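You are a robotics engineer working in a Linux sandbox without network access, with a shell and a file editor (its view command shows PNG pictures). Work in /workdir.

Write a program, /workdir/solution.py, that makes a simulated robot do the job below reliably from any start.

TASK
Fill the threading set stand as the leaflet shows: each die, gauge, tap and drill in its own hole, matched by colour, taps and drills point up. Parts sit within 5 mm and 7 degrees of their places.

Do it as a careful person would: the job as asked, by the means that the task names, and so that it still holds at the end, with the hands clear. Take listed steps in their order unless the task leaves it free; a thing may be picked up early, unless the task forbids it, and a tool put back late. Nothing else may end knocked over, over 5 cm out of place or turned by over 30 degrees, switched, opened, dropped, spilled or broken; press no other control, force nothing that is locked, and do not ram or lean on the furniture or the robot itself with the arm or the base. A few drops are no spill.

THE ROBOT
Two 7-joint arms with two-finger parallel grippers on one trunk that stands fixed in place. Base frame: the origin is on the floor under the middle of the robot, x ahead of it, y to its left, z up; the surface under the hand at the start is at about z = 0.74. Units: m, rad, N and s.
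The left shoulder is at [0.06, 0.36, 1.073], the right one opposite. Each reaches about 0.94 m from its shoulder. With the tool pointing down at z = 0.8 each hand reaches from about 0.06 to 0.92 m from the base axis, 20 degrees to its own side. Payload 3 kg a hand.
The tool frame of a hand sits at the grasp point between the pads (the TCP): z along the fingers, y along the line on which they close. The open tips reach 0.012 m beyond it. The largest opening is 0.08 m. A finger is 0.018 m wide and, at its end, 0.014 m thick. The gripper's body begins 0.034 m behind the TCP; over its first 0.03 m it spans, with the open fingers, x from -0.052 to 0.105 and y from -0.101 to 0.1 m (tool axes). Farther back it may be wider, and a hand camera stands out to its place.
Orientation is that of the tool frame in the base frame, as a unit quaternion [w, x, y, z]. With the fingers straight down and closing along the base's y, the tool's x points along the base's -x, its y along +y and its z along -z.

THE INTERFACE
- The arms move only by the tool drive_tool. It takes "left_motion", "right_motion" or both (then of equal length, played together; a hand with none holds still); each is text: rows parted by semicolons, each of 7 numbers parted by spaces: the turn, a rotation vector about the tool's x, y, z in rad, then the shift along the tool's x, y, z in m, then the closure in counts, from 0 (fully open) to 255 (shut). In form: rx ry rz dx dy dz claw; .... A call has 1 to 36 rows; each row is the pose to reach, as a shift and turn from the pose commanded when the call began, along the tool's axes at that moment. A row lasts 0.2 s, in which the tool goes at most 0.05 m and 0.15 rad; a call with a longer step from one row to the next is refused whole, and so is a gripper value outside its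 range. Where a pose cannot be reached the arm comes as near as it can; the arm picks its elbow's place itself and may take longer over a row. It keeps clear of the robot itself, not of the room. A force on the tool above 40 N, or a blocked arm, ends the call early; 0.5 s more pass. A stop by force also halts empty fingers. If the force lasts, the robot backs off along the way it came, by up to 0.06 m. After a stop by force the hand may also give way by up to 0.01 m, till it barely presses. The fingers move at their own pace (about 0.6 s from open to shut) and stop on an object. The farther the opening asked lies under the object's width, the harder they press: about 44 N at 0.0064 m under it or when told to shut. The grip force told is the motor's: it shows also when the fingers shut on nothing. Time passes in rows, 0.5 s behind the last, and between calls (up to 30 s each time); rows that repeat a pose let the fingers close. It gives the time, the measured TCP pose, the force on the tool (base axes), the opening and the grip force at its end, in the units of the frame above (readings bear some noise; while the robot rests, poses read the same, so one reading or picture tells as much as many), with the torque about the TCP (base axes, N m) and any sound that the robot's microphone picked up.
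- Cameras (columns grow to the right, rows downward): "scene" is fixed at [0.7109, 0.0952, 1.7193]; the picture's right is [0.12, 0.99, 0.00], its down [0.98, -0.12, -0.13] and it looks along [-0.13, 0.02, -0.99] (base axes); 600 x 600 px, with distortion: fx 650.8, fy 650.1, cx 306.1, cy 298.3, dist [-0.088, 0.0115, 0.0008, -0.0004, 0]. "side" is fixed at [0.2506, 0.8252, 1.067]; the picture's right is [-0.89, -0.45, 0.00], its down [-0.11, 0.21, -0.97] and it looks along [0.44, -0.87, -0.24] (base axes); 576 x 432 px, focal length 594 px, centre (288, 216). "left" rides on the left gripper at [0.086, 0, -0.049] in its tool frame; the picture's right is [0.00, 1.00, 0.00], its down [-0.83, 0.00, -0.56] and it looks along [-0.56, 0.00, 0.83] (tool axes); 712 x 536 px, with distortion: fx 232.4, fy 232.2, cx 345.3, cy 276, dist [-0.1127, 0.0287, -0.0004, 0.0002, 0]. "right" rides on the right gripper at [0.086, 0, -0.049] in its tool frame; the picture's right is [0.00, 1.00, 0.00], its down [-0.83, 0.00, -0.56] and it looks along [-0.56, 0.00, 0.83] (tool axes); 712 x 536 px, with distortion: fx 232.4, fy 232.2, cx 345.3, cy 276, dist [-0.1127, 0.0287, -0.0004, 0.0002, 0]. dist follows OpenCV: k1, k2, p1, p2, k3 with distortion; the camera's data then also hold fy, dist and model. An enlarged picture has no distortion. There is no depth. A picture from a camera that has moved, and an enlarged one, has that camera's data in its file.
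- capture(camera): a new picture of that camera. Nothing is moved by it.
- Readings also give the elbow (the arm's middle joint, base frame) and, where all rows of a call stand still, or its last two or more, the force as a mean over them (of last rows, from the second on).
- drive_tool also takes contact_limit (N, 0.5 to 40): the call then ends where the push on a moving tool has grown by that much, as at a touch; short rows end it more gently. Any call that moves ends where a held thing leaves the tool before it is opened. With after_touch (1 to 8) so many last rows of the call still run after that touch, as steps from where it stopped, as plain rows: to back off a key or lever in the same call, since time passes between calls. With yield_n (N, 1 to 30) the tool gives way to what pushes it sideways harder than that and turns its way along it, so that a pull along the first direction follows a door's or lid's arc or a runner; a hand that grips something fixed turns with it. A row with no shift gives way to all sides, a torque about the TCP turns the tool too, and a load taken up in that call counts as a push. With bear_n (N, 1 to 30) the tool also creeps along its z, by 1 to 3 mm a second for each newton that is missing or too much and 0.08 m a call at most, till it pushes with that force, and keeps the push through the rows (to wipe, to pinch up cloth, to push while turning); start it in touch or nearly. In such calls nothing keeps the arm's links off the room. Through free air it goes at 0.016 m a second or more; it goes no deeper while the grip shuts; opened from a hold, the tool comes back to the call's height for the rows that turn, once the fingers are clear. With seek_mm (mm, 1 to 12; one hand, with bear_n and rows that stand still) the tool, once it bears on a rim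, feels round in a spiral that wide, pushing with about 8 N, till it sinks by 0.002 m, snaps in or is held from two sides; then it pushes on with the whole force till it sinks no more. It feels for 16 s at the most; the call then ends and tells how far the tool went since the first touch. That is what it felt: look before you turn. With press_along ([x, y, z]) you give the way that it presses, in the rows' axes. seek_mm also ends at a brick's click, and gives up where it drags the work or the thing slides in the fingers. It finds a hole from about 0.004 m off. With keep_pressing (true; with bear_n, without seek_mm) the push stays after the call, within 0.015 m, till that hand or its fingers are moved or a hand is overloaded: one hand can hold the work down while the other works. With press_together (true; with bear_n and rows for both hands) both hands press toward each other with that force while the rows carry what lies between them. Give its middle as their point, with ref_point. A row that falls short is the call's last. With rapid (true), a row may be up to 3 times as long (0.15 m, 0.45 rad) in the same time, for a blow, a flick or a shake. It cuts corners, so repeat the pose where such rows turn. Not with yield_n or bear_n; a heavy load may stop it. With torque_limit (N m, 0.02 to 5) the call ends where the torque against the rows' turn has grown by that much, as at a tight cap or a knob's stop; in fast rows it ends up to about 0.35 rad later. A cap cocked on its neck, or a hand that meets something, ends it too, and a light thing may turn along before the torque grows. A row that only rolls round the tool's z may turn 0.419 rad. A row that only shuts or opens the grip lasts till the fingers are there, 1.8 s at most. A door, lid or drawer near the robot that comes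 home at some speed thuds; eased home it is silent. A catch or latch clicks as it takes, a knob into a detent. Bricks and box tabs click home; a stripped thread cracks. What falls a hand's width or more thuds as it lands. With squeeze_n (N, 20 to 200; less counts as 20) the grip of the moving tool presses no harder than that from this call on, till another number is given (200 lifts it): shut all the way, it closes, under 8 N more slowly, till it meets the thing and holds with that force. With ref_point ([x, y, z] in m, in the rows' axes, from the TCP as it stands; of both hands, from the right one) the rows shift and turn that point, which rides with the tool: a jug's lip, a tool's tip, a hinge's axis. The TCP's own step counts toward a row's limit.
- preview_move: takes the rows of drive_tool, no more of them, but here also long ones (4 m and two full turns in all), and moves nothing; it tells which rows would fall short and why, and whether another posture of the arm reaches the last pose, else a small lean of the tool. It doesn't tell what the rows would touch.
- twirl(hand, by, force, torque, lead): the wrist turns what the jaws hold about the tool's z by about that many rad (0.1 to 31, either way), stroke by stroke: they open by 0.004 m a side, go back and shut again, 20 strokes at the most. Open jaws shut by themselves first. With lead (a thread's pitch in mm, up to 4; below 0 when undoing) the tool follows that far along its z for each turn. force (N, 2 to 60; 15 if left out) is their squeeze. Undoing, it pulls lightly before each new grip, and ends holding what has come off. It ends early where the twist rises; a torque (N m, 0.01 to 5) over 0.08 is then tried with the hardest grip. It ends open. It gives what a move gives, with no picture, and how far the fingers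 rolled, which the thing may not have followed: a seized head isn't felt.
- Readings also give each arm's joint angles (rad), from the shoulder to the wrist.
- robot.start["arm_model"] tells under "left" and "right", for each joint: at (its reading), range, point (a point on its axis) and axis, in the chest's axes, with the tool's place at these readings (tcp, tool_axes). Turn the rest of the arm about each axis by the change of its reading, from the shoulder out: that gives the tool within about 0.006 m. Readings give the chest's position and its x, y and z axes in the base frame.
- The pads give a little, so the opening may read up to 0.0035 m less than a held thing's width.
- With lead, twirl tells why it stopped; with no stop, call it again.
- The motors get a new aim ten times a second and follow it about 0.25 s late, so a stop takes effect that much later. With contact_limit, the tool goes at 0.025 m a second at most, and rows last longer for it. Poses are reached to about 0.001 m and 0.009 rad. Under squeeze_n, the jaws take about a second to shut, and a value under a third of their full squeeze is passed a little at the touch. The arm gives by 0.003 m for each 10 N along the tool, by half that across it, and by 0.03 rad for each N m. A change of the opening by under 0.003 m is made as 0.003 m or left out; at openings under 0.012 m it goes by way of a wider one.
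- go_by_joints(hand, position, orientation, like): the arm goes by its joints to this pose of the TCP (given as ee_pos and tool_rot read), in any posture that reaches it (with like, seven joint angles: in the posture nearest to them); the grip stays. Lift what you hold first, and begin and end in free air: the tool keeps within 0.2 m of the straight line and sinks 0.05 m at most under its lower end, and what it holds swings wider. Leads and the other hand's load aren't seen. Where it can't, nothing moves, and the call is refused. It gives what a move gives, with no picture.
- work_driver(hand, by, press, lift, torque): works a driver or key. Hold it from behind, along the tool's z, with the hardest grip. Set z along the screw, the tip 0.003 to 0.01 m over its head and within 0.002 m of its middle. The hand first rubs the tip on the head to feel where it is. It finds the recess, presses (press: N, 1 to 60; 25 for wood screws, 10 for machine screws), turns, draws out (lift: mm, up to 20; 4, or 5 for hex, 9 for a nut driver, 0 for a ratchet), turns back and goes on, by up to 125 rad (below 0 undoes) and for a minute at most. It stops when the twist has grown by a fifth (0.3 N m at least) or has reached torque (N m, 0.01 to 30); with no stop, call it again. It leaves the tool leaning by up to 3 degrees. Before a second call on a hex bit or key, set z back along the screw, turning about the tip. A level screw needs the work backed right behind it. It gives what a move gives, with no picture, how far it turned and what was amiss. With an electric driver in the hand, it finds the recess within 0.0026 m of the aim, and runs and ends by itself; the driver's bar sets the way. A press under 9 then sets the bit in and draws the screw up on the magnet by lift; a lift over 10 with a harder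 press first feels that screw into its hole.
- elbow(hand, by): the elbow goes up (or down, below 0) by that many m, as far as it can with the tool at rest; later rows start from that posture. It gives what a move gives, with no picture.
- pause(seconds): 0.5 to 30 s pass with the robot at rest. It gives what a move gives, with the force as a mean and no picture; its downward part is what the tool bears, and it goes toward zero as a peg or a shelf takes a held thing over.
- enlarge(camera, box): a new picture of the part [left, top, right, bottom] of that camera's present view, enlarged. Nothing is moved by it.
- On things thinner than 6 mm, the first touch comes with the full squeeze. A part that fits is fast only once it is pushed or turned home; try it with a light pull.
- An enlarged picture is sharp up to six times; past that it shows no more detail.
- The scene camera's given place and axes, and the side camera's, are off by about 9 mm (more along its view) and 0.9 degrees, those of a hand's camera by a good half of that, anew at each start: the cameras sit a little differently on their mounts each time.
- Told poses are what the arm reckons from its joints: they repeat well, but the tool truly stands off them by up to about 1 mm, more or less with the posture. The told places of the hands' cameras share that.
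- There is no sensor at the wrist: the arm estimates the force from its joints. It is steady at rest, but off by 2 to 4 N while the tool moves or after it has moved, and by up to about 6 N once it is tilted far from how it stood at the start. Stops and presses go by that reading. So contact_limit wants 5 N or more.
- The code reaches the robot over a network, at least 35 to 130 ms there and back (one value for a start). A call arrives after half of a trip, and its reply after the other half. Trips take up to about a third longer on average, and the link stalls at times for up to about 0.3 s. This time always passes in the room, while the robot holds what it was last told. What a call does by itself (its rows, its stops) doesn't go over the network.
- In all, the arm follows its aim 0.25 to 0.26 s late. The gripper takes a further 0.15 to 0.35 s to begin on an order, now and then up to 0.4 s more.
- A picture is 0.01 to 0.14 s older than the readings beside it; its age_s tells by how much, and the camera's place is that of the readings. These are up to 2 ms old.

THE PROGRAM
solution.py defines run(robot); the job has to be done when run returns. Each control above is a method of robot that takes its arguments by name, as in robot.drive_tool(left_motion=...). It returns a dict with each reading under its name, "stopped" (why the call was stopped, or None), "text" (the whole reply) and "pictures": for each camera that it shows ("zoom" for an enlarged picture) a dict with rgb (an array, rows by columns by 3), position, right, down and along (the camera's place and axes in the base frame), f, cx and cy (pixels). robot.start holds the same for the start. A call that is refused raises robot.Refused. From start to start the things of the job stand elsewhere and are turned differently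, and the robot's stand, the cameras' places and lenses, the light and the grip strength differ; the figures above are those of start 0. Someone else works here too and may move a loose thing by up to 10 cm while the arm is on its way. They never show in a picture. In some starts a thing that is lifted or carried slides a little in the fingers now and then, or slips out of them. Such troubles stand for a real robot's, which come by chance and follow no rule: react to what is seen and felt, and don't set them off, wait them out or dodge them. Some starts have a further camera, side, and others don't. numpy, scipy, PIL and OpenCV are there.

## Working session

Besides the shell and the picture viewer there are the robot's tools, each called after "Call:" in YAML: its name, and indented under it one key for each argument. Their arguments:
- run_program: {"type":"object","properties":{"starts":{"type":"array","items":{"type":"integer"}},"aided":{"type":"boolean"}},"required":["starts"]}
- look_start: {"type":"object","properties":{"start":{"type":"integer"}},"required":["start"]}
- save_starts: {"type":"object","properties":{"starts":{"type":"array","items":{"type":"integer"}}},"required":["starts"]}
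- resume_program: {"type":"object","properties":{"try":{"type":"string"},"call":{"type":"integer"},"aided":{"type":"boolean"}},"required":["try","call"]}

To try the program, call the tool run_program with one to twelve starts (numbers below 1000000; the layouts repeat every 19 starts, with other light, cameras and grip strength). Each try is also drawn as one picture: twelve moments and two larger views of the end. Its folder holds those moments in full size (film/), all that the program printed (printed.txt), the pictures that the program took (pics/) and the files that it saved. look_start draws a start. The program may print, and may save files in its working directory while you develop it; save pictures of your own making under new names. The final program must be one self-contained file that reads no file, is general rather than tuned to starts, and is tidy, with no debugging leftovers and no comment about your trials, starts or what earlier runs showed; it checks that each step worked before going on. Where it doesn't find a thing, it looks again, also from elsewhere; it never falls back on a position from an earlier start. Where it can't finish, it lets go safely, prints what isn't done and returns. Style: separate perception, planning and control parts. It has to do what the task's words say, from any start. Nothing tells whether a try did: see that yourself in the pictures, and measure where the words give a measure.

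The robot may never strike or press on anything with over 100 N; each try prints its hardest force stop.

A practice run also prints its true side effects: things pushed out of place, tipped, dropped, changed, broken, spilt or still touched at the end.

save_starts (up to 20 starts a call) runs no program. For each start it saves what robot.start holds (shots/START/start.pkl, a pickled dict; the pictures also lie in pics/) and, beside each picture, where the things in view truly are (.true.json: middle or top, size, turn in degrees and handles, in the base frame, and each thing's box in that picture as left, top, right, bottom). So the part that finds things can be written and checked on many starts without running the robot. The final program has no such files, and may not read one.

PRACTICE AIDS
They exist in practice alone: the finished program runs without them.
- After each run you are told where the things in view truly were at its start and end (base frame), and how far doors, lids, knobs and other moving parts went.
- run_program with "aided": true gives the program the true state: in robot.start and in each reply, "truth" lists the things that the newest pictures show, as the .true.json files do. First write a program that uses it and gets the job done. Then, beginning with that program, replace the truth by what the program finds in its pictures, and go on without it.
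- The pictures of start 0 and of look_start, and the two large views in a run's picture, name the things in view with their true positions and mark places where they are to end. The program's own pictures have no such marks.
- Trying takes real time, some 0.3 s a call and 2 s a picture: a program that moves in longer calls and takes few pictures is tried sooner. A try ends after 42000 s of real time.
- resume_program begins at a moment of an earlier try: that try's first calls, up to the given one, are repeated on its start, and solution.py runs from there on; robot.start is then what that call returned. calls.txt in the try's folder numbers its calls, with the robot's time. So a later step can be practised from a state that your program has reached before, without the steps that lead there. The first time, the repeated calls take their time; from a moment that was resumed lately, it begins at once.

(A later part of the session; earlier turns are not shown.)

```bash
cd /workdir && cat src/3_parts.py
```

```text
# ======================================================================================================
# Perception: the parts
# ======================================================================================================

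SURE, ENOUGH = 0.62, 0.45  # scores of sightings


def in_sight(view, part, pose, floor):
    """The part's faces and outline as the view's camera sees them, without what lies under the floor."""
    faces, outline = part.mesh.seen_from(pose.inverse()(view.pose.p))
    if part.kind == "gauge" and floor == STAND_Z:
        floor += 15 * MM  # lower down, its outline runs into the ring of the same colour
    return [tuple(column[pose(group[0])[:, 2] > floor] for column in group) for group in (faces, outline)]


def shaded(part, floor):
    """In a hole of the stand, a die's paint is too dark to tell."""
    return part.kind == "die" and floor == STAND_Z


def likeness(view, part, pose, floor, shifts, slack=0.7 * MM):
    """How well (0..1) the view agrees with the part at this pose under each shift; NaN where it does not show."""
    (centres, area), outline = in_sight(view, part, pose, floor)
    middle = pose([0, 0, part.paint_height])
    scale = view.pixels_per_metre(middle)
    if scale < 0.8 / MM or not len(centres):
        return np.full(len(shifts), np.nan)
    moved = (view.project(middle + shifts) - view.project(middle))[:, None]
    spots = view.project(pose(centres)) + moved
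    pixels, normals, _ = across(view, pose, outline)
    pixels, side = pixels + moved, normals * max(slack * scale, 1.3)

    def share(where, value):
        inside = view.inside(where)
        return (np.clip(value, 0, 1) * inside).sum(1), inside.sum(1)

    def filled(which, colour, full):
        return share(spots[:, area == which], view.sample(colour, spots[:, area == which]) / full)

    def bounded(which, colour, full):
        along = outline[3] == which
        return share(pixels[:, along], contrast_across(view, colour, pixels[:, along], side[along]) / full)

    edge = bounded(MARK, None, 0.45) if part.kind == "die" else bounded(MARK, part.mark, 0.9)
    fill, rim = (total / (count + 1) for total, count in (filled(MARK, part.mark, 1.2), edge))
    mark = np.sqrt(fill * rim)
    shine, flank = ((total + 4 * mark) / (count + 4)
                    for total, count in (filled(BODY, part.body, 1.0), bounded(BODY, None, 0.35)))
    weight = 0.15 if part.kind == "gauge" or shaded(part, floor) else 0.5
    score = mark ** (1 - weight) * (0.75 * shine + 0.25 * flank) ** weight
    shows = view.inside(view.project(middle + shifts), border=5)
    return np.where(shows, score ** 2 if part.kind == "die" else score, np.nan)  # any bare disc is half a die


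def best_shift(views, part, pose, floor, shifts, slack=0.7 * MM):
    """The shifted pose that the views agree with best, and how well. Half of the views may be blocked."""
    scores = -np.sort(-np.array([likeness(view, part, pose, floor, shifts, slack) for view in views]), 0)
    count = np.maximum(np.ceil(np.sum(~np.isnan(scores), 0) / 2), min(len(views), 2))
    mean = np.sum(np.nan_to_num(scores) * (np.arange(len(views))[:, None] < count), 0) / count
    return pose.shifted(shifts[mean.argmax()]), mean.max()


def part_edges(view, part, pose, floor, reach):
    """Groups of the part's edges, each with its noise in proportion to that of the paint's edges."""
    outline = in_sight(view, part, pose, floor)[1]
    painted = outline[3] == part.paint
    telling = (outline[3] == MARK) & ~painted
    groups = [(painted & (not shaded(part, floor)), part.colour, 0.3, 1), (telling, None, 0.15, 1.5),
              (~painted & ~telling, None, 0.08, 3)]
    return [(Edges(view, pose, [column[which] for column in outline], colour, reach, contrast), noise)
            for which, colour, contrast, noise in groups]

def fit_part(views, part, prior, sigma, floor=0.0, pivot=0.0, start=None, reaches=(2, 1.2, 0.7, 0.4), blur=0.0):
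    """The pose that fits the edges. sigma is the prior's spread along and about the part's own axes at the pivot."""
    frame = prior @ Pose(p=UP * pivot)

    def pose_at(x):
        return frame @ Pose().nudged(x) @ Pose(p=-UP * pivot)

    step = np.zeros(6) if start is None else Pose().step_to(frame.inverse() @ start @ Pose(p=UP * pivot))
    for reach in reaches:
        groups = []
        for view in views:
            noise = np.hypot(0.6, np.hypot(reach * MM / 4, blur) * view.pixels_per_metre(prior.p))
            groups += [(edges, noise * factor)
                       for edges, factor in part_edges(view, part, pose_at(step), floor, reach * MM)]
        step, _ = robust_solve(
            lambda x: np.concatenate([edges.residuals(pose_at(x)) / noise for edges, noise in groups]), step, sigma, 3)
    return pose_at(step)


class Sighting:
    """Where a part is: its pose, the level under which it is hidden in a hole, how well the pictures agree,
    and the part whose hole in the stand it sits in, if any."""

    def __init__(self, pose, floor, score=1.0, hole_of=None):
        self.pose, self.floor, self.score, self.hole_of = pose, floor, score, hole_of

    @property
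    def upright(self):
        return self.pose.axis[2] > 0.9

    @property
    def sure(self):
        return self.score >= (0.5 if self.hole_of else SURE if self.upright else 0.75)

    @property
    def depth(self):
        return max(self.floor - self.pose.p[2], 0)


def seat_in(stand, owner):
    """Where a part is that sits in the owner's hole."""
    return Sighting(Pose(p=stand(owner.hole) + UP * (STAND_Z - RING_Z - owner.hole_depth)), STAND_Z, hole_of=owner)


def square(half, step):
    steps = np.arange(-half, half + step / 2, step)
    return grid(steps, steps, [0])


def refine(views, part, guess, sigma, half=2 * MM, blur=0.0):
    """A sighting near a guessed one: the best shift (and a gauge's best spin), then the fit to the edges."""
    spins = np.radians([0, 15, 30, -15] if part.kind == "gauge" else [0])
    pose = guess.pose
    if half > 3 * MM:
        pose, _ = best_shift(views, part, pose, guess.floor, square(half, 1.5 * MM), 1.5 * MM)
    pose, _ = max((best_shift(views, part, pose @ Pose(about_up(spin)), guess.floor, square(1.5 * MM, 0.5 * MM))
                   for spin in spins), key=lambda found: found[1])
    sigma = list(sigma) + [0.3 if part.kind == "gauge" else 1e-4]
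    pose = fit_part(views, part, pose, sigma, guess.floor, part.paint_height, reaches=(1.5, 1, 0.6, 0.4), blur=blur)
    return Sighting(pose, guess.floor, best_shift(views, part, pose, guess.floor, np.zeros((1, 3)))[1])


def fit_in_hole(views, part, seat):
    """A sighting at a hole of the stand, where a slender part may lean and a die may be caught on the rim."""
    middle = seat.pose.p + UP * seat.depth / 2
    slack = seat.hole_of.foot_radius - part.foot_radius + 0.5 * MM
    axes = [about_up(angle)[:, 0] for angle in np.radians(np.arange(0, 360, 45))]
    if part.kind == "die":
        guesses = [Pose(turn(axis * seat.depth / 2 / part.foot_radius), middle + np.cross(UP, axis) * 1.5 * MM)
                   for axis in axes]
    else:
        guesses = [seat.pose.swung(axis * 1.6 * slack / seat.depth, middle) for axis in axes]
    pose, score = max((best_shift(views, part, guess, seat.floor, square(1 * MM, 1 * MM), 1 * MM)
                       for guess in [seat.pose] + guesses), key=lambda found: found[1])
    if score < 0.3:
        return Sighting(pose, seat.floor, score)
    seen = refine(views, part, Sighting(pose, seat.floor), [0.5 * MM, 0.5 * MM, 0.1 * MM, 0.02, 0.02], blur=0.3 * MM)
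    return judged(part, seen, seat)


def judged(part, seen, seat):
    """The sighting, marked as one in that hole if it is."""
    slack = seat.hole_of.foot_radius - part.foot_radius + 0.5 * MM
    may_lean = np.radians(6) if part.kind == "die" else np.radians(3.5) + 2 * slack / seat.depth
    off = seen.pose(UP * seat.depth / 2) - seat.pose(UP * seat.depth / 2)
    if seen.score >= ENOUGH and np.hypot(*off[:2]) < 3 * MM + slack and off[2] < 1.8 * MM and seen.pose.lean < may_lean:
        return Sighting(seen.pose, seat.floor, seen.score, seat.hole_of)
    return seen


class Search:
    """Looks for parts in a set of views, within a rectangle of the table."""

    STEP = 1.5 * MM

    def __init__(self, views, low, high, stand, leaflet, found=(), refuted=()):
        self.views, self.stand, self.leaflet, self.found, self.refuted = views, stand, leaflet, dict(found), refuted
        self.xs, self.ys = (np.arange(a, b, self.STEP) for a, b in zip(low, high))
        local = stand.inverse()(grid(self.xs, self.ys, [RING_Z]))[:, :2].reshape(len(self.xs), len(self.ys), 2)
        self.beside_stand = (np.abs(local) > STAND_HALF).any(-1)
        self._flat = {}

    def flat(self, name, z):
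        """The mean of a colour map over the views, laid flat at height z."""
        z = round(z / (2 * MM)) * 2 * MM
        if (name, z) not in self._flat:
            size = (len(self.ys), len(self.xs))
            total, count = np.zeros(size[::-1], np.float32), np.zeros(size[::-1], np.float32)
            for view in self.views:
                if view.dist.any():
                    continue
                origin = np.array([self.xs[0], self.ys[0], z]) - view.pose.p
                lens = np.array([[view.focal[0], 0, view.centre[0]], [0, view.focal[1], view.centre[1]], [0, 0, 1]])
                matrix = lens @ view.pose.R.T @ np.column_stack([[0, self.STEP, 0], [self.STEP, 0, 0], origin])
                laid = cv2.warpPerspective(view.map(name), matrix, size, flags=cv2.INTER_LINEAR | cv2.WARP_INVERSE_MAP,
                                           borderValue=-3e4) * np.float32(1e-3)
                depth = (matrix[2, 0] * np.arange(size[0]) + matrix[2, 2])[None] + matrix[2, 1] * np.arange(size[1])[:, None]
                shows = (laid >= 0) & (depth > 0) & (depth < view.focal[0] * MM)
                total += np.minimum(laid, 2) * shows
                count += shows
            self._flat[name, z] = total / np.maximum(count, 2)
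        return self._flat[name, z]

    def spots(self, response, least, count):
        """Places (x, y) of a response's highest peaks."""
        response = cv2.GaussianBlur(response, (0, 0), 1)
        i, j = np.nonzero((response >= cv2.dilate(response, np.ones((15, 15)))) & (response > least))
        order = np.argsort(-response[i, j])[:count]
        return np.c_[self.xs[i[order]], self.ys[j[order]]]

    def upright_guesses(self, part, floor, sunk):
        foot, possible = floor - sunk, self.beside_stand | (floor >= STAND_Z)
        if part.kind == "die":
            distance = np.hypot(*np.mgrid[-24:25, -24:25]) * self.STEP / part.foot_radius
            face, around = np.abs(distance - 0.82) < 0.13, np.abs(distance - 1.25) < 0.17
            kernel = (face / face.sum() - around / around.sum()).astype(np.float32)
            spots = self.spots(cv2.filter2D(self.flat("steel", foot + part.length), -1, kernel) * possible, 0.25, 5)
        else:
            offsets = (-16 * MM, 0, 16 * MM) if part.kind == "gauge" else (0,)
            paint = np.min([self.flat(part.colour, foot + part.paint_height + offset) for offset in offsets], 0)
            spots = self.spots(cv2.morphologyEx(paint, cv2.MORPH_TOPHAT, np.ones((21, 21))) * possible, 0.35, 8)
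        return [Sighting(Pose(p=[x, y, foot]), floor) for x, y in spots]

    def showing(self, point):
        """The few views that show a point most sharply, each from a different place."""
        views = [view for view in self.views if view.inside(view.project(point), border=8)]
        views.sort(key=lambda view: view.inside(view.project(point), border=50))
        views = {tuple(view.told.p.round(3)): view for view in views}.values()
        return sorted(views, key=lambda view: -view.pixels_per_metre(point))[:6]

    def best_of(self, part, guesses, sigma):
        rough = []
        for guess in guesses:
            views = self.showing(guess.pose([0, 0, part.paint_height]))
            if len(views) >= 2 and self.free(part, guess):
                shifts = square(3 * MM, 1.5 * MM) if guess.floor else grid(*[np.arange(-4, 4.1, 2) * MM] * 3)
                pose, score = best_shift(views, part, guess.pose, guess.floor, shifts, 1.2 * MM)
                rough.append((score, views, Sighting(pose, guess.floor)))
        rough.sort(key=lambda found: -found[0])
        found = [refine(views, part, guess, sigma, blur=0.3 * MM) for score, views, guess in rough[:3] if score > 0.3]
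        found = [seen for seen in found if seen.score >= 0.7 or not self.refuted_at(part, seen)]
        return max(found, key=lambda sighting: sighting.score, default=Sighting(None, None, 0.0))

    def standing(self, part):
        supports = [(RACK_Z, part.rack_depth)] + [(TABLE_Z, 0)] * (part.kind in ("die", "gauge"))
        return [guess for floor, sunk in supports for guess in self.upright_guesses(part, floor, sunk)]

    def fallen(self, part):
        """Guesses for a part that lies or leans anywhere."""
        levels = TABLE_Z + np.arange(4, 64, 4) * MM
        paint = np.array([cv2.GaussianBlur(self.flat(part.colour, z), (0, 0), 1.5) for z in levels])
        seeds = []
        for x, y in self.spots(cv2.morphologyEx(paint.max(0), cv2.MORPH_TOPHAT, np.ones((21, 21))), 0.35, 40):
            column = paint[:, np.abs(self.xs - x).argmin(), np.abs(self.ys - y).argmin()]
            high = column > 0.95 * column.max()
            seeds.append(np.array([x, y, levels[high].mean()]))
        seeds = [seed for seed in seeds if self.unexplained(seed)][:8]
        if part.kind != "die":
            return [guess for seed in seeds for guess in self.directions(part, seed)]
        flat = [guess for floor in (TABLE_Z, TABLE_Z + 14 * MM, RACK_Z, STAND_Z, STAND_Z + 6 * MM)
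                for guess in self.upright_guesses(part, floor, 0)]
        on_edge = [lying_pose(np.array([np.cos(a), np.sin(a), 0]), seed, part.paint_height)
                   for seed in seeds[:3] for a in np.radians(np.arange(0, 180, 15))]
        return [Sighting(pose, 0.0) for pose in [guess.pose for guess in flat] + on_edge]

    def directions(self, part, seed):
        """The best ways that a slender part can run through a spot of its paint."""
        yaw, pitch = grid(np.radians(np.arange(0, 360, 3)), np.radians(np.arange(-45, 80, 5))).T
        axes = np.c_[np.cos(yaw) * np.cos(pitch), np.sin(yaw) * np.cos(pitch), np.sin(pitch)]
        views = self.showing(seed)[:5]
        heights = np.linspace(2 * MM, part.length - 2 * MM, 16)
        painted = heights > 21 * MM if part.kind == "gauge" else np.abs(heights - part.paint_height) < 5 * MM
        found = []
        for at in part.paint_height + np.arange(-20, 21, 5) * MM if part.kind == "gauge" else [part.paint_height]:
            points = seed + axes[:, None] * (heights - at)[:, None]
            points = points[possible := points[..., 2].min(1) > TABLE_Z - 2 * MM]
            score = np.zeros(len(points))
            for view in views:
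                side = unit(np.cross(axes[possible][:, None], points - view.pose.p)) * (part.head_radius + 3 * MM)
                for name, which in ((part.mark, painted), (part.body, ~painted)):
                    on, left, right = (np.minimum(view.sample(name, view.project((points + k * side)[:, which])), 1)
                                       for k in (0, -1, 1))
                    score += (on - 0.35 * (left + right)).sum(1)
            for _ in range(2 * bool(len(points))):
                axis = axes[possible][score.argmax()]
                found.append((score.max(), axis, at))
                score[axes[possible] @ axis > 0.9] = -np.inf
        found.sort(key=lambda entry: -entry[0])
        return [Sighting(lying_pose(axis, seed, at), 0.0) for _, axis, at in found[:3]]

    def unexplained(self, point):
        """Is this neither on a part already found, nor on a ring of the stand, nor on the leaflet?"""
        local = self.stand.inverse()(point)
        on_ring = any(abs(np.linalg.norm((local - part.hole)[:2]) - part.ring_radius + MM) < 3 * MM
                      for part in PARTS) and abs(local[2]) < 2.5 * MM
        on_part = any(np.min(np.linalg.norm(points - point, axis=1) - radii) < 2 * MM
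                      for points, radii in (part.spine(seen.pose) for part, seen in self.found.items()))
        return not on_ring and not on_part and self.leaflet.inverse()(point)[0] < 5 * MM

    def at_hole(self, part, owner):
        seat = seat_in(self.stand, owner)
        views = self.showing(seat.pose(UP * part.paint_height))
        return fit_in_hole(views, part, seat) if len(views) >= 2 else Sighting(None, None, 0.0)

    def find(self, expected):
        """Sightings of all parts that can be found; expected maps each part to a list of places to try first."""
        firm, loose = [2 * MM, 2 * MM, 0.2 * MM, 0.002, 0.002], [4 * MM] * 3 + [0.15, 0.15]

        def as_expected(part):
            found = [self.at_hole(part, guess.hole_of or part) if guess.floor == STAND_Z
                     else self.best_of(part, [guess], firm) for guess in expected[part]]
            return max(found, key=lambda seen: seen.score, default=Sighting(None, None, 0.0))

        def in_a_rack(part):
            return self.best_of(part, self.standing(part), firm)

        def anywhere(part):
            seen = self.best_of(part, expected[part] + self.standing(part) + self.fallen(part), loose)
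            at_home = self.at_hole(part, part)
            return at_home if at_home.score > seen.score - 0.05 else judged(part, seen, seat_in(self.stand, part))

        for look in (as_expected, in_a_rack, anywhere):
            sightings = {part: look(part) for part in PARTS if part not in self.found}
            for part, seen in sorted(sightings.items(), key=lambda entry: -entry[1].score):
                if seen.score >= ENOUGH and (seen.sure or look is anywhere) and self.free(part, seen):
                    self.found[part] = seen
        return self.found

    def refuted_at(self, part, sighting):
        """Has a close look shown that the part is not at this place?"""
        middle = sighting.pose(UP * part.paint_height)
        return any(other is part and np.linalg.norm(point - middle) < 12 * MM for other, point in self.refuted)

    def free(self, part, sighting):
        """Is this place not taken by another part?"""
        middle = sighting.pose(UP * part.paint_height)
        return all(np.min(np.linalg.norm(other.spine(seen.pose)[0] - middle, axis=1)) > 6 * MM
                   and (other.colour != part.colour
                        or np.linalg.norm(seen.pose(UP * other.paint_height) - middle) > 12 * MM)
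                   for other, seen in self.found.items())


def lying_pose(axis, point, height):
    """The frame of a part with this axis and a level y, whose point at that height over its foot is given."""
    y = unit(np.cross(UP, axis))
    return Pose(np.column_stack([np.cross(y, axis), y, axis]), point - axis * height)


def between_pads(pose, tool):
    """A part's pose once the pads have drawn it into their middle plane; its y is then the tool's."""
    y = tool.R[:, 1]
    axis = unit(pose.axis - y * (pose.axis @ y))
    height = pose.inverse()(tool.p)[2]
    grip = pose(UP * height)
    return Pose(np.column_stack([np.cross(y, axis), y, axis]), grip - y * ((grip - tool.p) @ y) - axis * height)


def fit_held(views, part, prior, tool, slide):
    """A held part's pose and score. Within the pads' middle plane it may have slid by about so much, and swung."""
    grip = prior.inverse()(tool.p)[2]
    shifts = grid(np.arange(-1, 1.1) * slide / 3, [0], np.arange(-5, 2.1, 1 / 3) * slide) @ prior.R.T
    start, _ = best_shift(views[:1], part, prior, 0.0, shifts, 1.0 * MM)
    spin = 0.05 if part.kind == "gauge" else 1e-4
    sigma = [0.25 * MM + slide / 10, 0.7 * MM, slide, 0.01, 0.009 + 4 * slide, spin]
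    pose = fit_part(views, part, prior, sigma, 0.0, grip, start, blur=0.3 * MM)
    return pose, best_shift(views[:1], part, pose, 0.0, np.zeros((1, 3)))[1]


def search_held(views, part, prior, tool):
    """The same for a part that may sit quite differently between the pads."""
    grip = prior(UP * prior.inverse()(tool.p)[2])
    shifts = grid(np.arange(-6, 6.1, 1.5) * MM, [0], np.arange(-12, 12.1, 1.5) * MM) @ tool.R.T
    spins = np.radians([0, 15, 30, -15] if part.kind == "gauge" else [0])
    swings = [0, 0.04, -0.04, 0.09, -0.09, 0.15, -0.15, 0.23, -0.23, 0.33, -0.33]
    rough = [best_shift(views[:1], part, prior.swung(tool.R[:, 1] * swing, grip) @ Pose(about_up(spin)), 0.0, shifts,
                        1.2 * MM) for swing in swings for spin in spins]
    rough.sort(key=lambda found: -found[1])
    return max((fit_held(views, part, pose, tool, 2 * MM) for pose, _ in rough[:4]), key=lambda found: found[1])
```

```bash
cd /workdir && cat src/4_plan.py src/5_control.py
```

```text
# ======================================================================================================
# Planning
# ======================================================================================================

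SIDE = dict(left=1, right=-1)
SHOULDER = {hand: np.array([0.06, 0.36 * side, 1.073]) for hand, side in SIDE.items()}
CAMERA_IN_TOOL = np.array([86, 0, -49]) * MM
POINTING_DOWN = np.diag([-1.0, 1.0, -1.0])


def tool_pose(position, yaw=0.0, tilt=0.0):
    """The fingers point down and close level. At yaw zero the camera is on the robot's side; tilt raises it."""
    return Pose(about_up(yaw) @ POINTING_DOWN @ turn([0, tilt, 0]), position)


def bearing(hand, position):
    reach = position - SHOULDER[hand]
    return np.arctan2(reach[..., 1], reach[..., 0])


def wrist_roll(hand, tool):
    """The tool's yaw as the wrist has to make it, counted from the middle of the wrist's range."""
    yaw = np.arctan2(-tool.R[0, 1], tool.R[1, 1])
    return wrap(yaw - bearing(hand, tool.p) + SIDE[hand] * np.pi / 4)


def way_between(hand, begin, end, stride, swing=0.13):
    """Poses along the straight line, turning the way round that the wrist's range allows."""
    spin = wrist_roll(hand, end) - wrist_roll(hand, begin) + bearing(hand, end.p) - bearing(hand, begin.p)
    rest = Rotation.from_matrix(begin.R.T @ about_up(-spin) @ end.R).as_rotvec()
    count = max(np.linalg.norm(end.p - begin.p) / stride, np.hypot(spin, np.linalg.norm(rest)) / swing)
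    fractions = np.linspace(0, 1, max(int(np.ceil(count)), 1) + 1)[1:]
    return [Pose(about_up(spin * t) @ begin.R @ turn(rest * t), begin.p + t * (end.p - begin.p)) for t in fractions]


def hand_points(opening):
    """Points on the hand's underside in the tool frame, and which of them are on the fingers."""
    pad = opening / MM / 2
    finger = np.concatenate([grid([-x, 0, x], np.linspace(pad + inner, pad + outer, 3), [z]) for x, inner, outer, z in
                             ((7, 0, 14, 13), (9, 0, 15, 11), (10, 0, 18, -6), (12, 4, 23, -15), (13, 8, 27, -23))])
    across_hand, across_camera = np.linspace(-101, 101, 25), [-15, -5, 5, 15]
    circle = np.array([[np.cos(a), np.sin(a), 0] for a in np.radians(np.arange(0, 360, 10))])
    body = [grid([-14, -5, 5, 14], across_hand, [-34]), grid([-23, 23], across_hand, [-46, -100]),
            grid([-52, -42, -32], across_camera, [-44]), grid([-52], across_camera, [-62, -81])]
    body += [grid([x], across_camera, [z]) for x, z in ((87, -45), (93, -52), (99, -60), (105, -67), (78, -51), (69, -58),
                                                        (60, -66), (50, -72), (40, -80), (95, -74), (86, -80))]
    body += [circle * radius + UP * z for radius, z in ((38, -98), (50, -100), (62, -112), (62, -150), (62, -200))]
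    points = np.concatenate([finger, finger * [1, -1, 1]] + body) * MM
    return points, np.arange(len(points)) < 2 * len(finger)


class Bench:
    """What is known of the table: the stand, the leaflet, the racks, other clutter and where each part is."""

    def __init__(self, stand, leaflet):
        self.stand, self.leaflet = stand, leaflet
        self.clutter = self.racks = np.zeros(MAP_POINTS.shape[:2], bool)
        self.parts, self.slots = {}, []

    def seated(self, part):
        return part in self.parts and self.parts[part].hole_of is part

    def move_stand(self, stand):
        """Note the stand's new place; what sits in it has gone along."""
        for seen in self.parts.values():
            if seen.floor == STAND_Z:
                seen.pose = stand @ self.stand.inverse() @ seen.pose
        self.stand = stand

    def obstacles(self, without=None, parts=None):
        return Obstacles(self, without, self.parts if parts is None else parts)


class Obstacles:
    """Height maps of everything but one part: a tight one that must be kept, and two roomier ones that should be."""

    def __init__(self, bench, without, parts):
        known = np.clip(TABLE_Z + LEAFLET_SLOPE * bench.leaflet.inverse()(MAP_POINTS)[..., 0], TABLE_Z, LEAFLET_TOP)
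        known = np.maximum(known, np.maximum(bench.racks * RACK_Z, covered_by_stand(bench.stand) * STAND_Z))
        known = known.astype(np.float32)
        clutter = bench.clutter & (cv2.dilate(bench.racks.astype(np.uint8), disc(22 * MM)) == 0)
        clutter = (clutter & ~covered_by_stand(bench.stand, 20 * MM)).astype(np.uint8)
        for part, seen in parts.items():
            points, radii = part.spine(seen.pose)
            rise = np.sqrt(max(1 - seen.pose.axis[2] ** 2, 0))
            for point, radius in zip(points, radii):
                i, j = cell_of(point)
                if part is without:
                    cv2.circle(clutter, (int(j), int(i)), int((radius + 28 * MM) / CELL), 0, -1)
                    continue
                shape = disc(radius)
                reach = len(shape) // 2
                patch = known[max(i - reach, 0):i + reach + 1, max(j - reach, 0):j + reach + 1]
                if patch.shape == shape.shape:
                    np.maximum(patch, shape * np.float32(point[2] + radius * rise), out=patch)
        self.tight = cv2.dilate(np.maximum(known, clutter * np.float32(TABLE_Z + 30 * MM)), disc(4 * MM))
        doubtful = np.maximum(known, clutter * np.float32(TABLE_Z + 70 * MM))
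        self.roomy = [cv2.dilate(doubtful, disc(margin)) for margin in (10 * MM, 20 * MM)]


def wrist_centres(hand, R, p):
    """Where the wrist is when the arm stretches towards these tool poses."""
    z = R[..., 2]
    flange = p - 0.207 * z
    back = SHOULDER[hand] - flange
    return flange + 0.088 * unit(back - np.sum(back * z, -1, keepdims=True) * z)


def stretch(hand, R, p):
    """How far the wrist is short of the arm's full reach."""
    return 0.7194 - np.linalg.norm(wrist_centres(hand, R, p) - SHOULDER[hand], axis=-1)


def stacked(poses):
    return np.array([pose.R for pose in poses]), np.array([pose.p for pose in poses])


def in_room(hand, R, p, points):
    """Points of the tool frame at each pose, followed by a few under the wrist."""
    under = np.array([[0, 0, -70], [50, 0, -50], [-50, 0, -50], [0, 50, -50], [0, -50, -50]]) * MM
    return np.concatenate([points @ R.transpose(0, 2, 1) + p[:, None], wrist_centres(hand, R, p)[:, None] + under], 1)


def pose_costs(hand, R, p, opening, obstacles, watched):
    """How awkward each tool pose is for reach, wrist, room and the camera's sight of a point of the tool frame;
    infinite where it cannot be had."""
    spare = np.minimum(stretch(hand, R, p), stretch(hand, R, p + UP * 0.08))
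    roll = np.abs(wrap(np.arctan2(-R[:, 0, 1], R[:, 1, 1]) - bearing(hand, p) + SIDE[hand] * np.pi / 4))
    cost = np.full(len(p), np.inf)
    good = (spare > 6 * MM) & (spare < 0.46) & (roll < 2.65) & (R[:, 2, 2] < -0.5)
    if good.any():
        points, fingers = hand_points(opening)
        points = in_room(hand, R[good], p[good], points)
        fingers = np.r_[fingers, np.zeros(points.shape[1] - len(fingers), bool)]
        cells, z = cell_of(points), points[..., 2]
        clear = np.all(z - obstacles.tight[cells] > np.where(fingers, 0.5 * MM, 3 * MM), 1)
        crowding = sum(weight * ramp(z - roomy[cells], np.where(fingers, 0, 10 * MM), -5 * MM).max(1)
                       for weight, roomy in zip((2.0, 0.7), obstacles.roomy))
        awkward = (2 * ramp(spare[good], 50 * MM, 10 * MM) ** 2 + ramp(roll[good], 2.2, 2.65) + 0.08 * roll[good]
                   + 0.5 * ramp(-SIDE[hand] * p[good, 1], 0.0, 0.25))
        sight = np.linspace(watched, CAMERA_IN_TOOL, 25)[4:] @ R[good].transpose(0, 2, 1) + p[good, None]
        blocked = np.any(sight[..., 2] < obstacles.tight[cell_of(sight)], 1)
        cost[good] = np.where(clear, crowding + awkward + blocked, np.inf)
    return cost


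def spun(pose, centre, angles):
    """The pose turned about the vertical through centre by each angle, as stacked rotations and origins."""
    turns = turn(np.outer(angles, UP))
    return turns @ pose.R, turns @ (pose.p - centre) + centre


SPINS = np.radians(np.arange(0, 360, 5))


def opening_for(part):
    return 2 * float(part.radius_at(part.length)) + 11 * MM


def tip_drop(tilt):
    """How far the fingers' lowest corner lies under the TCP."""
    return max(13 * np.cos(tilt) + 7 * abs(np.sin(tilt)), 11 * np.cos(tilt) + 9 * abs(np.sin(tilt))) * MM


def grasps(part, seen):
    """Families of grasps as (extra cost, tool poses); within a family the part sits alike in the hand."""
    families = []
    if seen.upright:
        spins = np.radians(np.arange(0, 360, 60)) if part.kind == "gauge" else SPINS
        lean = part.foot_radius * np.sin(seen.pose.lean)
        for tilt in np.radians([0, 10, 20, 30, 40, 50, -10, -20, -30, -40, -50]):
            if part.kind != "die":
                heights = [(part.length - 20 * MM, 0), (part.length - 11 * MM, 0.5)]
            elif abs(tilt) < 0.6:
                heights = [(max(0.3 * part.length - 4 * MM * abs(tilt), 2.2 * MM, lean / 2) + tip_drop(tilt), 0)]
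            else:
                heights = []
            for height, extra in heights:
                local = tool_pose(UP * height, 0, tilt)
                eye = local(CAMERA_IN_TOOL) + UP * (60 * MM - part.paint_height)
                extra += 9 * ramp(-eye[0] / eye[2], 0.3, 0.15) * (part.kind in ("tap", "drill"))
                families.append((extra + 2.5 * abs(tilt) + max(-tilt, 0),
                                 [seen.pose @ Pose(about_up(spin)) @ local for spin in spins]))
        return families
    heading = np.arctan2(seen.pose.axis[1], seen.pose.axis[0])
    options = [(heading + flip, 0.0, share * part.length, abs(share - 0.55))
               for flip in (0, np.pi) for share in (0.55, 0.4, 0.7, 0.25, 0.85)]
    options += [(heading, np.radians(tilt), max(part.length - back, part.length / 2), abs(tilt - 45) / 20)
                for tilt in (45, 38, 30) for back in (16 * MM, 26 * MM)]
    for yaw, tilt, height, extra in options:
        on_axis = seen.pose(UP * height)
        radius = float(part.radius_at(height)) * (0.866 if part.kind == "gauge" else 1)
        rise = max(tip_drop(tilt) - radius + 1.3 * MM, 0)
        families.append((1 + extra, [tool_pose(on_axis + UP * rise, yaw, tilt)]))
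    return families


def tools_for(held, goal):
    """Stacked tool poses that put a part at the goal, given the part's pose in the tool frame."""
    target = goal.pose
    if not goal.upright:
        above, back = target.R.T @ UP, -held.R[2]
        target = target @ Pose(about_up(np.arctan2(above[1], above[0]) - np.arctan2(back[1], back[0])))
    tool = target @ held.inverse()
    points, fingers = hand_points(0.03)
    tool = tool.shifted(UP * np.clip(max(goal.floor, TABLE_Z) + MM - tool(points[fingers])[:, 2].min(), 0, 16 * MM))
    return spun(tool, target.p, SPINS if goal.upright else [0.0])


class Leg:
    """One pick and put by one hand: the two tool poses, and the goal as a sighting to be."""

    def __init__(self, cost, hand, pick, put, goal):
        self.cost, self.hand, self.pick, self.put, self.goal = cost, hand, pick, put, goal


def put_costs(hand, part, held, goal, obstacles):
    """The stacked tool poses that put a held part at the goal, and their costs."""
    R, p = tools_for(held, goal)
    return R, p, pose_costs(hand, R, p, opening_for(part) - 3 * MM, obstacles, held(UP * (goal.depth + 6 * MM)))


def legs(part, seen, goal, obstacles):
    """The ways to bring a part from where it is to the goal in one go, best first."""
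    found = []
    for extra, picks in grasps(part, seen):
        paint = picks[0].inverse()(seen.pose(UP * part.paint_height))
        for hand in HANDS:
            to_pick = pose_costs(hand, *stacked(picks), opening_for(part), obstacles, paint)
            if not np.isfinite(to_pick.min()):
                continue
            pick = picks[to_pick.argmin()]
            R, p, to_put = put_costs(hand, part, pick.inverse() @ seen.pose, goal, obstacles)
            if np.isfinite(to_put.min()):
                put = Pose(R[to_put.argmin()], p[to_put.argmin()])
                found.append(Leg(extra + to_pick.min() + to_put.min(), hand, pick, put, goal))
    return sorted(found, key=lambda leg: leg.cost)


def clear_spot(bench, obstacles, hand):
    """The roomiest place on the bare table within easy reach of both hands, rather on this hand's side."""
    room = cv2.distanceTransform((obstacles.roomy[0] <= TABLE_Z + MM).astype(np.uint8), cv2.DIST_L2, 5) * CELL
    far = np.linalg.norm(MAP_POINTS - [0.48, 0.1 * SIDE[hand], TABLE_Z], axis=-1)
    return MAP_POINTS.reshape(-1, 3)[np.argmax(np.minimum(room, 0.13) - 0.4 * far)]


def stopovers(bench, part, seen, obstacles, parts):
    """Upright and lying places where a part can be set down on the way, to be taken anew."""
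    spot = clear_spot(bench, obstacles, "left" if seen.pose.p[1] > 0 else "right")
    taken = [other.pose.p for other in parts.values()]
    upright = [seat_in(bench.stand, other) for other in PARTS
               if other is not part and "die" not in (part.kind, other.kind)
               and 0 <= other.foot_radius - part.foot_radius < 2.1 * MM
               and all(np.linalg.norm((bench.stand(other.hole) - foot)[:2]) > 8 * MM for foot in taken)]
    if part.foot_radius > 0.07 * part.length:
        upright.append(Sighting(Pose(p=spot), TABLE_Z))
    lying = [Sighting(lying_pose(about_up(angle)[:, 0], spot + UP * part.head_radius, 0.7 * part.length), 0.0)
             for angle in np.radians(np.arange(0, 360, 45)) if part.kind != "die" or not seen.upright]
    return upright, lying


def plan(bench, part, parts=None, stopover=True):
    """First legs of the ways to get a part into its hole, best first, each with the cost of the whole way."""
    parts = bench.parts if parts is None else parts
    seen, obstacles, home = parts[part], bench.obstacles(part, parts), seat_in(bench.stand, part)
    direct = legs(part, seen, home, obstacles)
    if not stopover or direct and direct[0].cost < 7:
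        return direct
    upright, lying = stopovers(bench, part, seen, obstacles, parts)

    def by_way_of(start, onward):
        found = []
        for goal, rest in onward:
            for leg in legs(part, start, goal, obstacles)[:3]:
                leg.cost += rest + (4 if goal.upright or not start.upright else 8)
                found.append(leg)
        return found

    def with_cost(goals, ways):
        costs = [min([leg.cost for leg in ways(goal)], default=np.inf) for goal in goals]
        return sorted([entry for entry in zip(goals, costs) if np.isfinite(entry[1])], key=lambda entry: entry[1])

    upright = with_cost(upright, lambda place: legs(part, place, home, obstacles))
    lying = with_cost(lying, lambda place: legs(part, place, home, obstacles) + by_way_of(place, upright[:3]))
    return sorted(direct + by_way_of(seen, upright + lying), key=lambda leg: leg.cost)


def best_order(bench, parts):
    """The order in which these parts stand least in each other's way; those that need a free hole come early."""
    costs = {}

    def cost(part, before):
        if (part, before) not in costs:
            places = {**bench.parts, **{other: seat_in(bench.stand, other) for other in before}}
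            direct = plan(bench, part, places, stopover=False)
            costs[part, before] = direct[0].cost if direct else 12 + 3 * len(before)
        return costs[part, before]

    return list(min(itertools.permutations(parts),
                    key=lambda order: sum(cost(part, frozenset(order[:k])) for k, part in enumerate(order))))


def route(hand, begin, end, opening, obstacles, load=(), lowest=0.0):
    """Waypoints up, across at the lowest level with room to spare, and down; load is points carried by the tool."""
    points = np.r_[hand_points(opening)[0], np.reshape(load, (-1, 3))]
    halfway = way_between(hand, begin, end, np.linalg.norm(end.p - begin.p) / 1.9 + 1e-9, 9)[0]
    options = []
    for pull in (0.0, 0.05, 0.1, 0.2):
        corners = [begin] + [halfway.shifted([-pull, 0, 0])] * (pull > 0) + [end]
        R, p = stacked([begin] + [pose for a, b in zip(corners, corners[1:]) for pose in way_between(hand, a, b, 8 * MM, 0.07)])
        swept = in_room(hand, R, p, points)
        z = max((obstacles.roomy[0][cell_of(swept)] - swept[..., 2] + p[:, 2:]).max() + 12 * MM, lowest)
        short = max(5 * MM - stretch(hand, R, np.c_[p[:, :2], np.maximum(p[:, 2], z)]).min(), 0)
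        options.append((z + 0.4 * pull + 20 * short, [pose.shifted(UP * max(z - pose.p[2], 0)) for pose in corners]))
    return min(options, key=lambda option: option[0])[1] + [end]


def viewpoints(hand, stand):
    """Four poses from which a hand's camera sees the stand and its own side of it in different directions."""
    side = SIDE[hand]
    return [within_reach(hand, [stand.p[0] + ahead, stand.p[1] + side * aside, z], side * yaw, tilt)
            for yaw, tilt, ahead, aside, z in ((-1.2, 0, -0.05, 0.22, 1.0), (-0.3, -0.3, -0.15, 0.14, 0.98),
                                               (0, 0.5, 0, 0.1, 1.0), (1.0, 0, -0.1, -0.03, 1.0))]


def viewpoints_over(hand, point):
    """Three poses from which a hand's camera sees a point on the table closely."""
    poses = []
    for yaw in SIDE[hand] * np.array([-1.3, -0.2, 0.9]):
        back = about_up(yaw) @ [-0.07, 0, 0]
        poses.append(within_reach(hand, [point[0] + back[0], point[1] + back[1], 0.96], yaw, 0))
    return poses


def within_reach(hand, position, yaw, tilt):
    """The tool pose, drawn in towards the shoulder as far as easy reach needs."""
    out = (position - SHOULDER[hand]) * [1, 1, 0]
    return tool_pose(position - unit(out) * max(np.linalg.norm(out) - 0.78 + 0.2 * max(tilt, 0), 0), yaw, tilt)


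# ======================================================================================================
# Control
# ======================================================================================================

FREE_Z = TABLE_Z + 0.2  # over the tallest part


def claw_for(width):
    return int(np.clip(round(255 * (1 - width / 0.08)), 0, 255))


class Camera:
    """Takes pictures with one of the robot's cameras, corrected by what has been learnt of its mount and colours."""

    def __init__(self, robot, name):
        self.robot, self.name = robot, name
        self.twists, self.calibration, self.cast = np.zeros((7, 6)), Calibration(), np.zeros(3)

    def anew(self, view):
        """An earlier view under the present corrections."""
        return View(view.picture, view.twists, self.calibration, self.cast)

    def whole(self):
        picture = self.robot.capture(camera=self.name)["pictures"][self.name]
        return View(picture, self.twists, self.calibration, self.cast)

    def enlarged(self, middle, half):
        box = [int(round(v)) for v in np.r_[middle - half, middle + half]]
        picture = self.robot.enlarge(camera=self.name, box=box)["pictures"]["zoom"]
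        return View(picture, self.twists, self.calibration, self.cast)

    def close(self, whole, points):
        """An enlarged picture of the points, or the whole picture where they do not show or fill most of it."""
        pixels = whole.project(points)
        pixels = pixels[whole.inside(pixels, border=-60)]
        if not len(pixels):
            return whole
        low, high = pixels.min(0), pixels.max(0)
        half = whole.size / 2 * max(np.max((high - low) / whole.size), 1 / 6)
        if half[0] > 0.45 * whole.size[0]:
            return whole
        return self.enlarged(np.clip((low + high) / 2, half, whole.size - half), half)

    def tiles(self, whole, points, zoom=2.5):
        """Enlarged pictures that between them show nearly all of the points."""
        pixels = whole.project(points)
        pixels = pixels[whole.inside(pixels)]
        half = whole.size / zoom / 2
        middles = grid(*[np.linspace(h, size - h, 13) for h, size in zip(half, whole.size)])
        covers = np.all(np.abs(pixels - middles[:, None]) < 0.92 * half, -1)
        views = []
        while covers.sum(1).max() > 0.03 * len(pixels):
            best = covers.sum(1).argmax()
            views.append(self.enlarged(middles[best], half))
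            covers = covers[:, ~covers[best]]
        return views


class Arm:
    """One arm with its gripper and camera. It keeps track of the commanded pose, from which rows count.
    Its poses are true ones, as far as the camera's calibration knows the errors of the joints."""

    def __init__(self, robot, hand):
        self.robot, self.hand, self.camera = robot, hand, Camera(robot, hand)
        self._note(robot.start)
        self._told_aim = self._told
        self.claw = claw_for(self.opening)

    def _note(self, reading):
        w, x, y, z = reading[self.hand + "_tool_rot"]
        self._told = Pose(Rotation.from_quat([x, y, z, w]).as_matrix(), reading[self.hand + "_ee_pos"])
        self.opening, self.joints = reading[self.hand + "_opening"], reading[self.hand + "_joint angles"]
        chest = Pose(np.transpose(reading["chest axes"]), reading["chest position"])
        self.camera.twists = joint_twists(self.robot.start["arm_model"][self.hand], chest, self.joints)
        self.force = np.array(reading[self.hand + "_wrist_force"], float)  # DEV

    @property
    def _error(self):
        return self.camera.calibration.arm_error(self.camera.twists)

    @property
    def measured(self):
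        return self._error @ self._told

    @property
    def aim(self):
        return self._error @ self._told_aim

    def _rows(self, poses):
        """The poses as rows; their turns run on past half a turn without a jump."""
        back, rows, before = self.aim.inverse(), [], np.zeros(3)
        for step in (back @ pose for pose in poses):
            vector = Rotation.from_matrix(step.R).as_rotvec()
            before = min((vector, vector - 2 * np.pi * unit(vector)), key=lambda other: np.linalg.norm(other - before))
            rows.append(" ".join(f"{value:.6f}" for value in np.r_[before, step.p]) + f" {self.claw}")
        return {self.hand + "_motion": ";".join(rows)}

    def _drive(self, poses, **options):
        """Run rows through the poses; true if the tool got to the last one."""
        for first in range(0, len(poses), 22):
            chunk = poses[first:first + 22]
            begin, end = self._told_aim, self._error.inverse() @ chunk[-1]
            try:
                reply = self.robot.drive_tool(**self._rows(chunk), **options)
            except self.robot.Refused:
                return False
            self._note(reply)
            miss = end.step_to(self._told)
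            if not reply["stopped"] and np.linalg.norm(miss[:3]) < 8 * MM and np.linalg.norm(miss[3:]) < 0.06:
                self._told_aim = end
                continue
            if "row's line" in (reply["stopped"] or ""):
                line = unit(end.p - begin.p)
                self._told_aim = begin.shifted(line * ((self._told.p - begin.p) @ line))
            else:
                log("STOPPED", self.hand, miss * 1000, reply["stopped"])  # DEV
                self._told_aim = self._told
            return False
        return True

    def go(self, *waypoints, stride=40 * MM):
        """Move through the waypoints, slowing at each so that it is met closely; true if the tool got there."""
        poses, begin = [], self.aim
        for end in waypoints:
            way = [begin] + way_between(self.hand, begin, end, stride)
            last = way[-2].step_to(end)
            size = max(np.linalg.norm(last[:3]) / (4 * MM), np.linalg.norm(last[3:]) / 0.025)
            if size > 0.01:
                poses += way[1:-1] + [end.nudged(-last / max(size, 1))] * int(size > 1.5) + [end]
                begin = end
        return not poses or self._drive(poses + [begin])

    def rise_clear(self):
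        """Go straight up until the whole hand is over the tallest part."""
        lowest = self.aim(hand_points(0.08)[0])[:, 2].min()
        return self.go(self.aim.shifted(UP * max(FREE_Z - lowest, 0)))

    def swing_to(self, pose, like):
        """Go by the joints, through free air, into the posture nearest to these joint angles."""
        x, y, z, w = Rotation.from_matrix(pose.R).as_quat()
        try:
            self._note(self.robot.go_by_joints(hand=self.hand, position=pose.p.tolist(), orientation=[w, x, y, z],
                                               like=like))
        except self.robot.Refused:
            return
        self._told_aim = self._told

    def feel(self, by, limit=7.0):
        """Shift gently until something is touched; gives how far the tool went."""
        begin = self.aim
        self._drive(way_between(self.hand, begin, begin.shifted(by), 4 * MM), contact_limit=limit)
        return (self.aim.p - begin.p) @ unit(by)

    def set_opening(self, width):
        self.claw = claw_for(width)
        self._drive([self.aim])

    def can_follow(self, *waypoints):
        poses, begin = [], self.aim
        for end in waypoints:
            poses += way_between(self.hand, begin, end, 0.3, 0.9)
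            begin = end
        try:
            return "fall short" not in self.robot.preview_move(**self._rows(poses))["text"]
        except self.robot.Refused:
            return False
```

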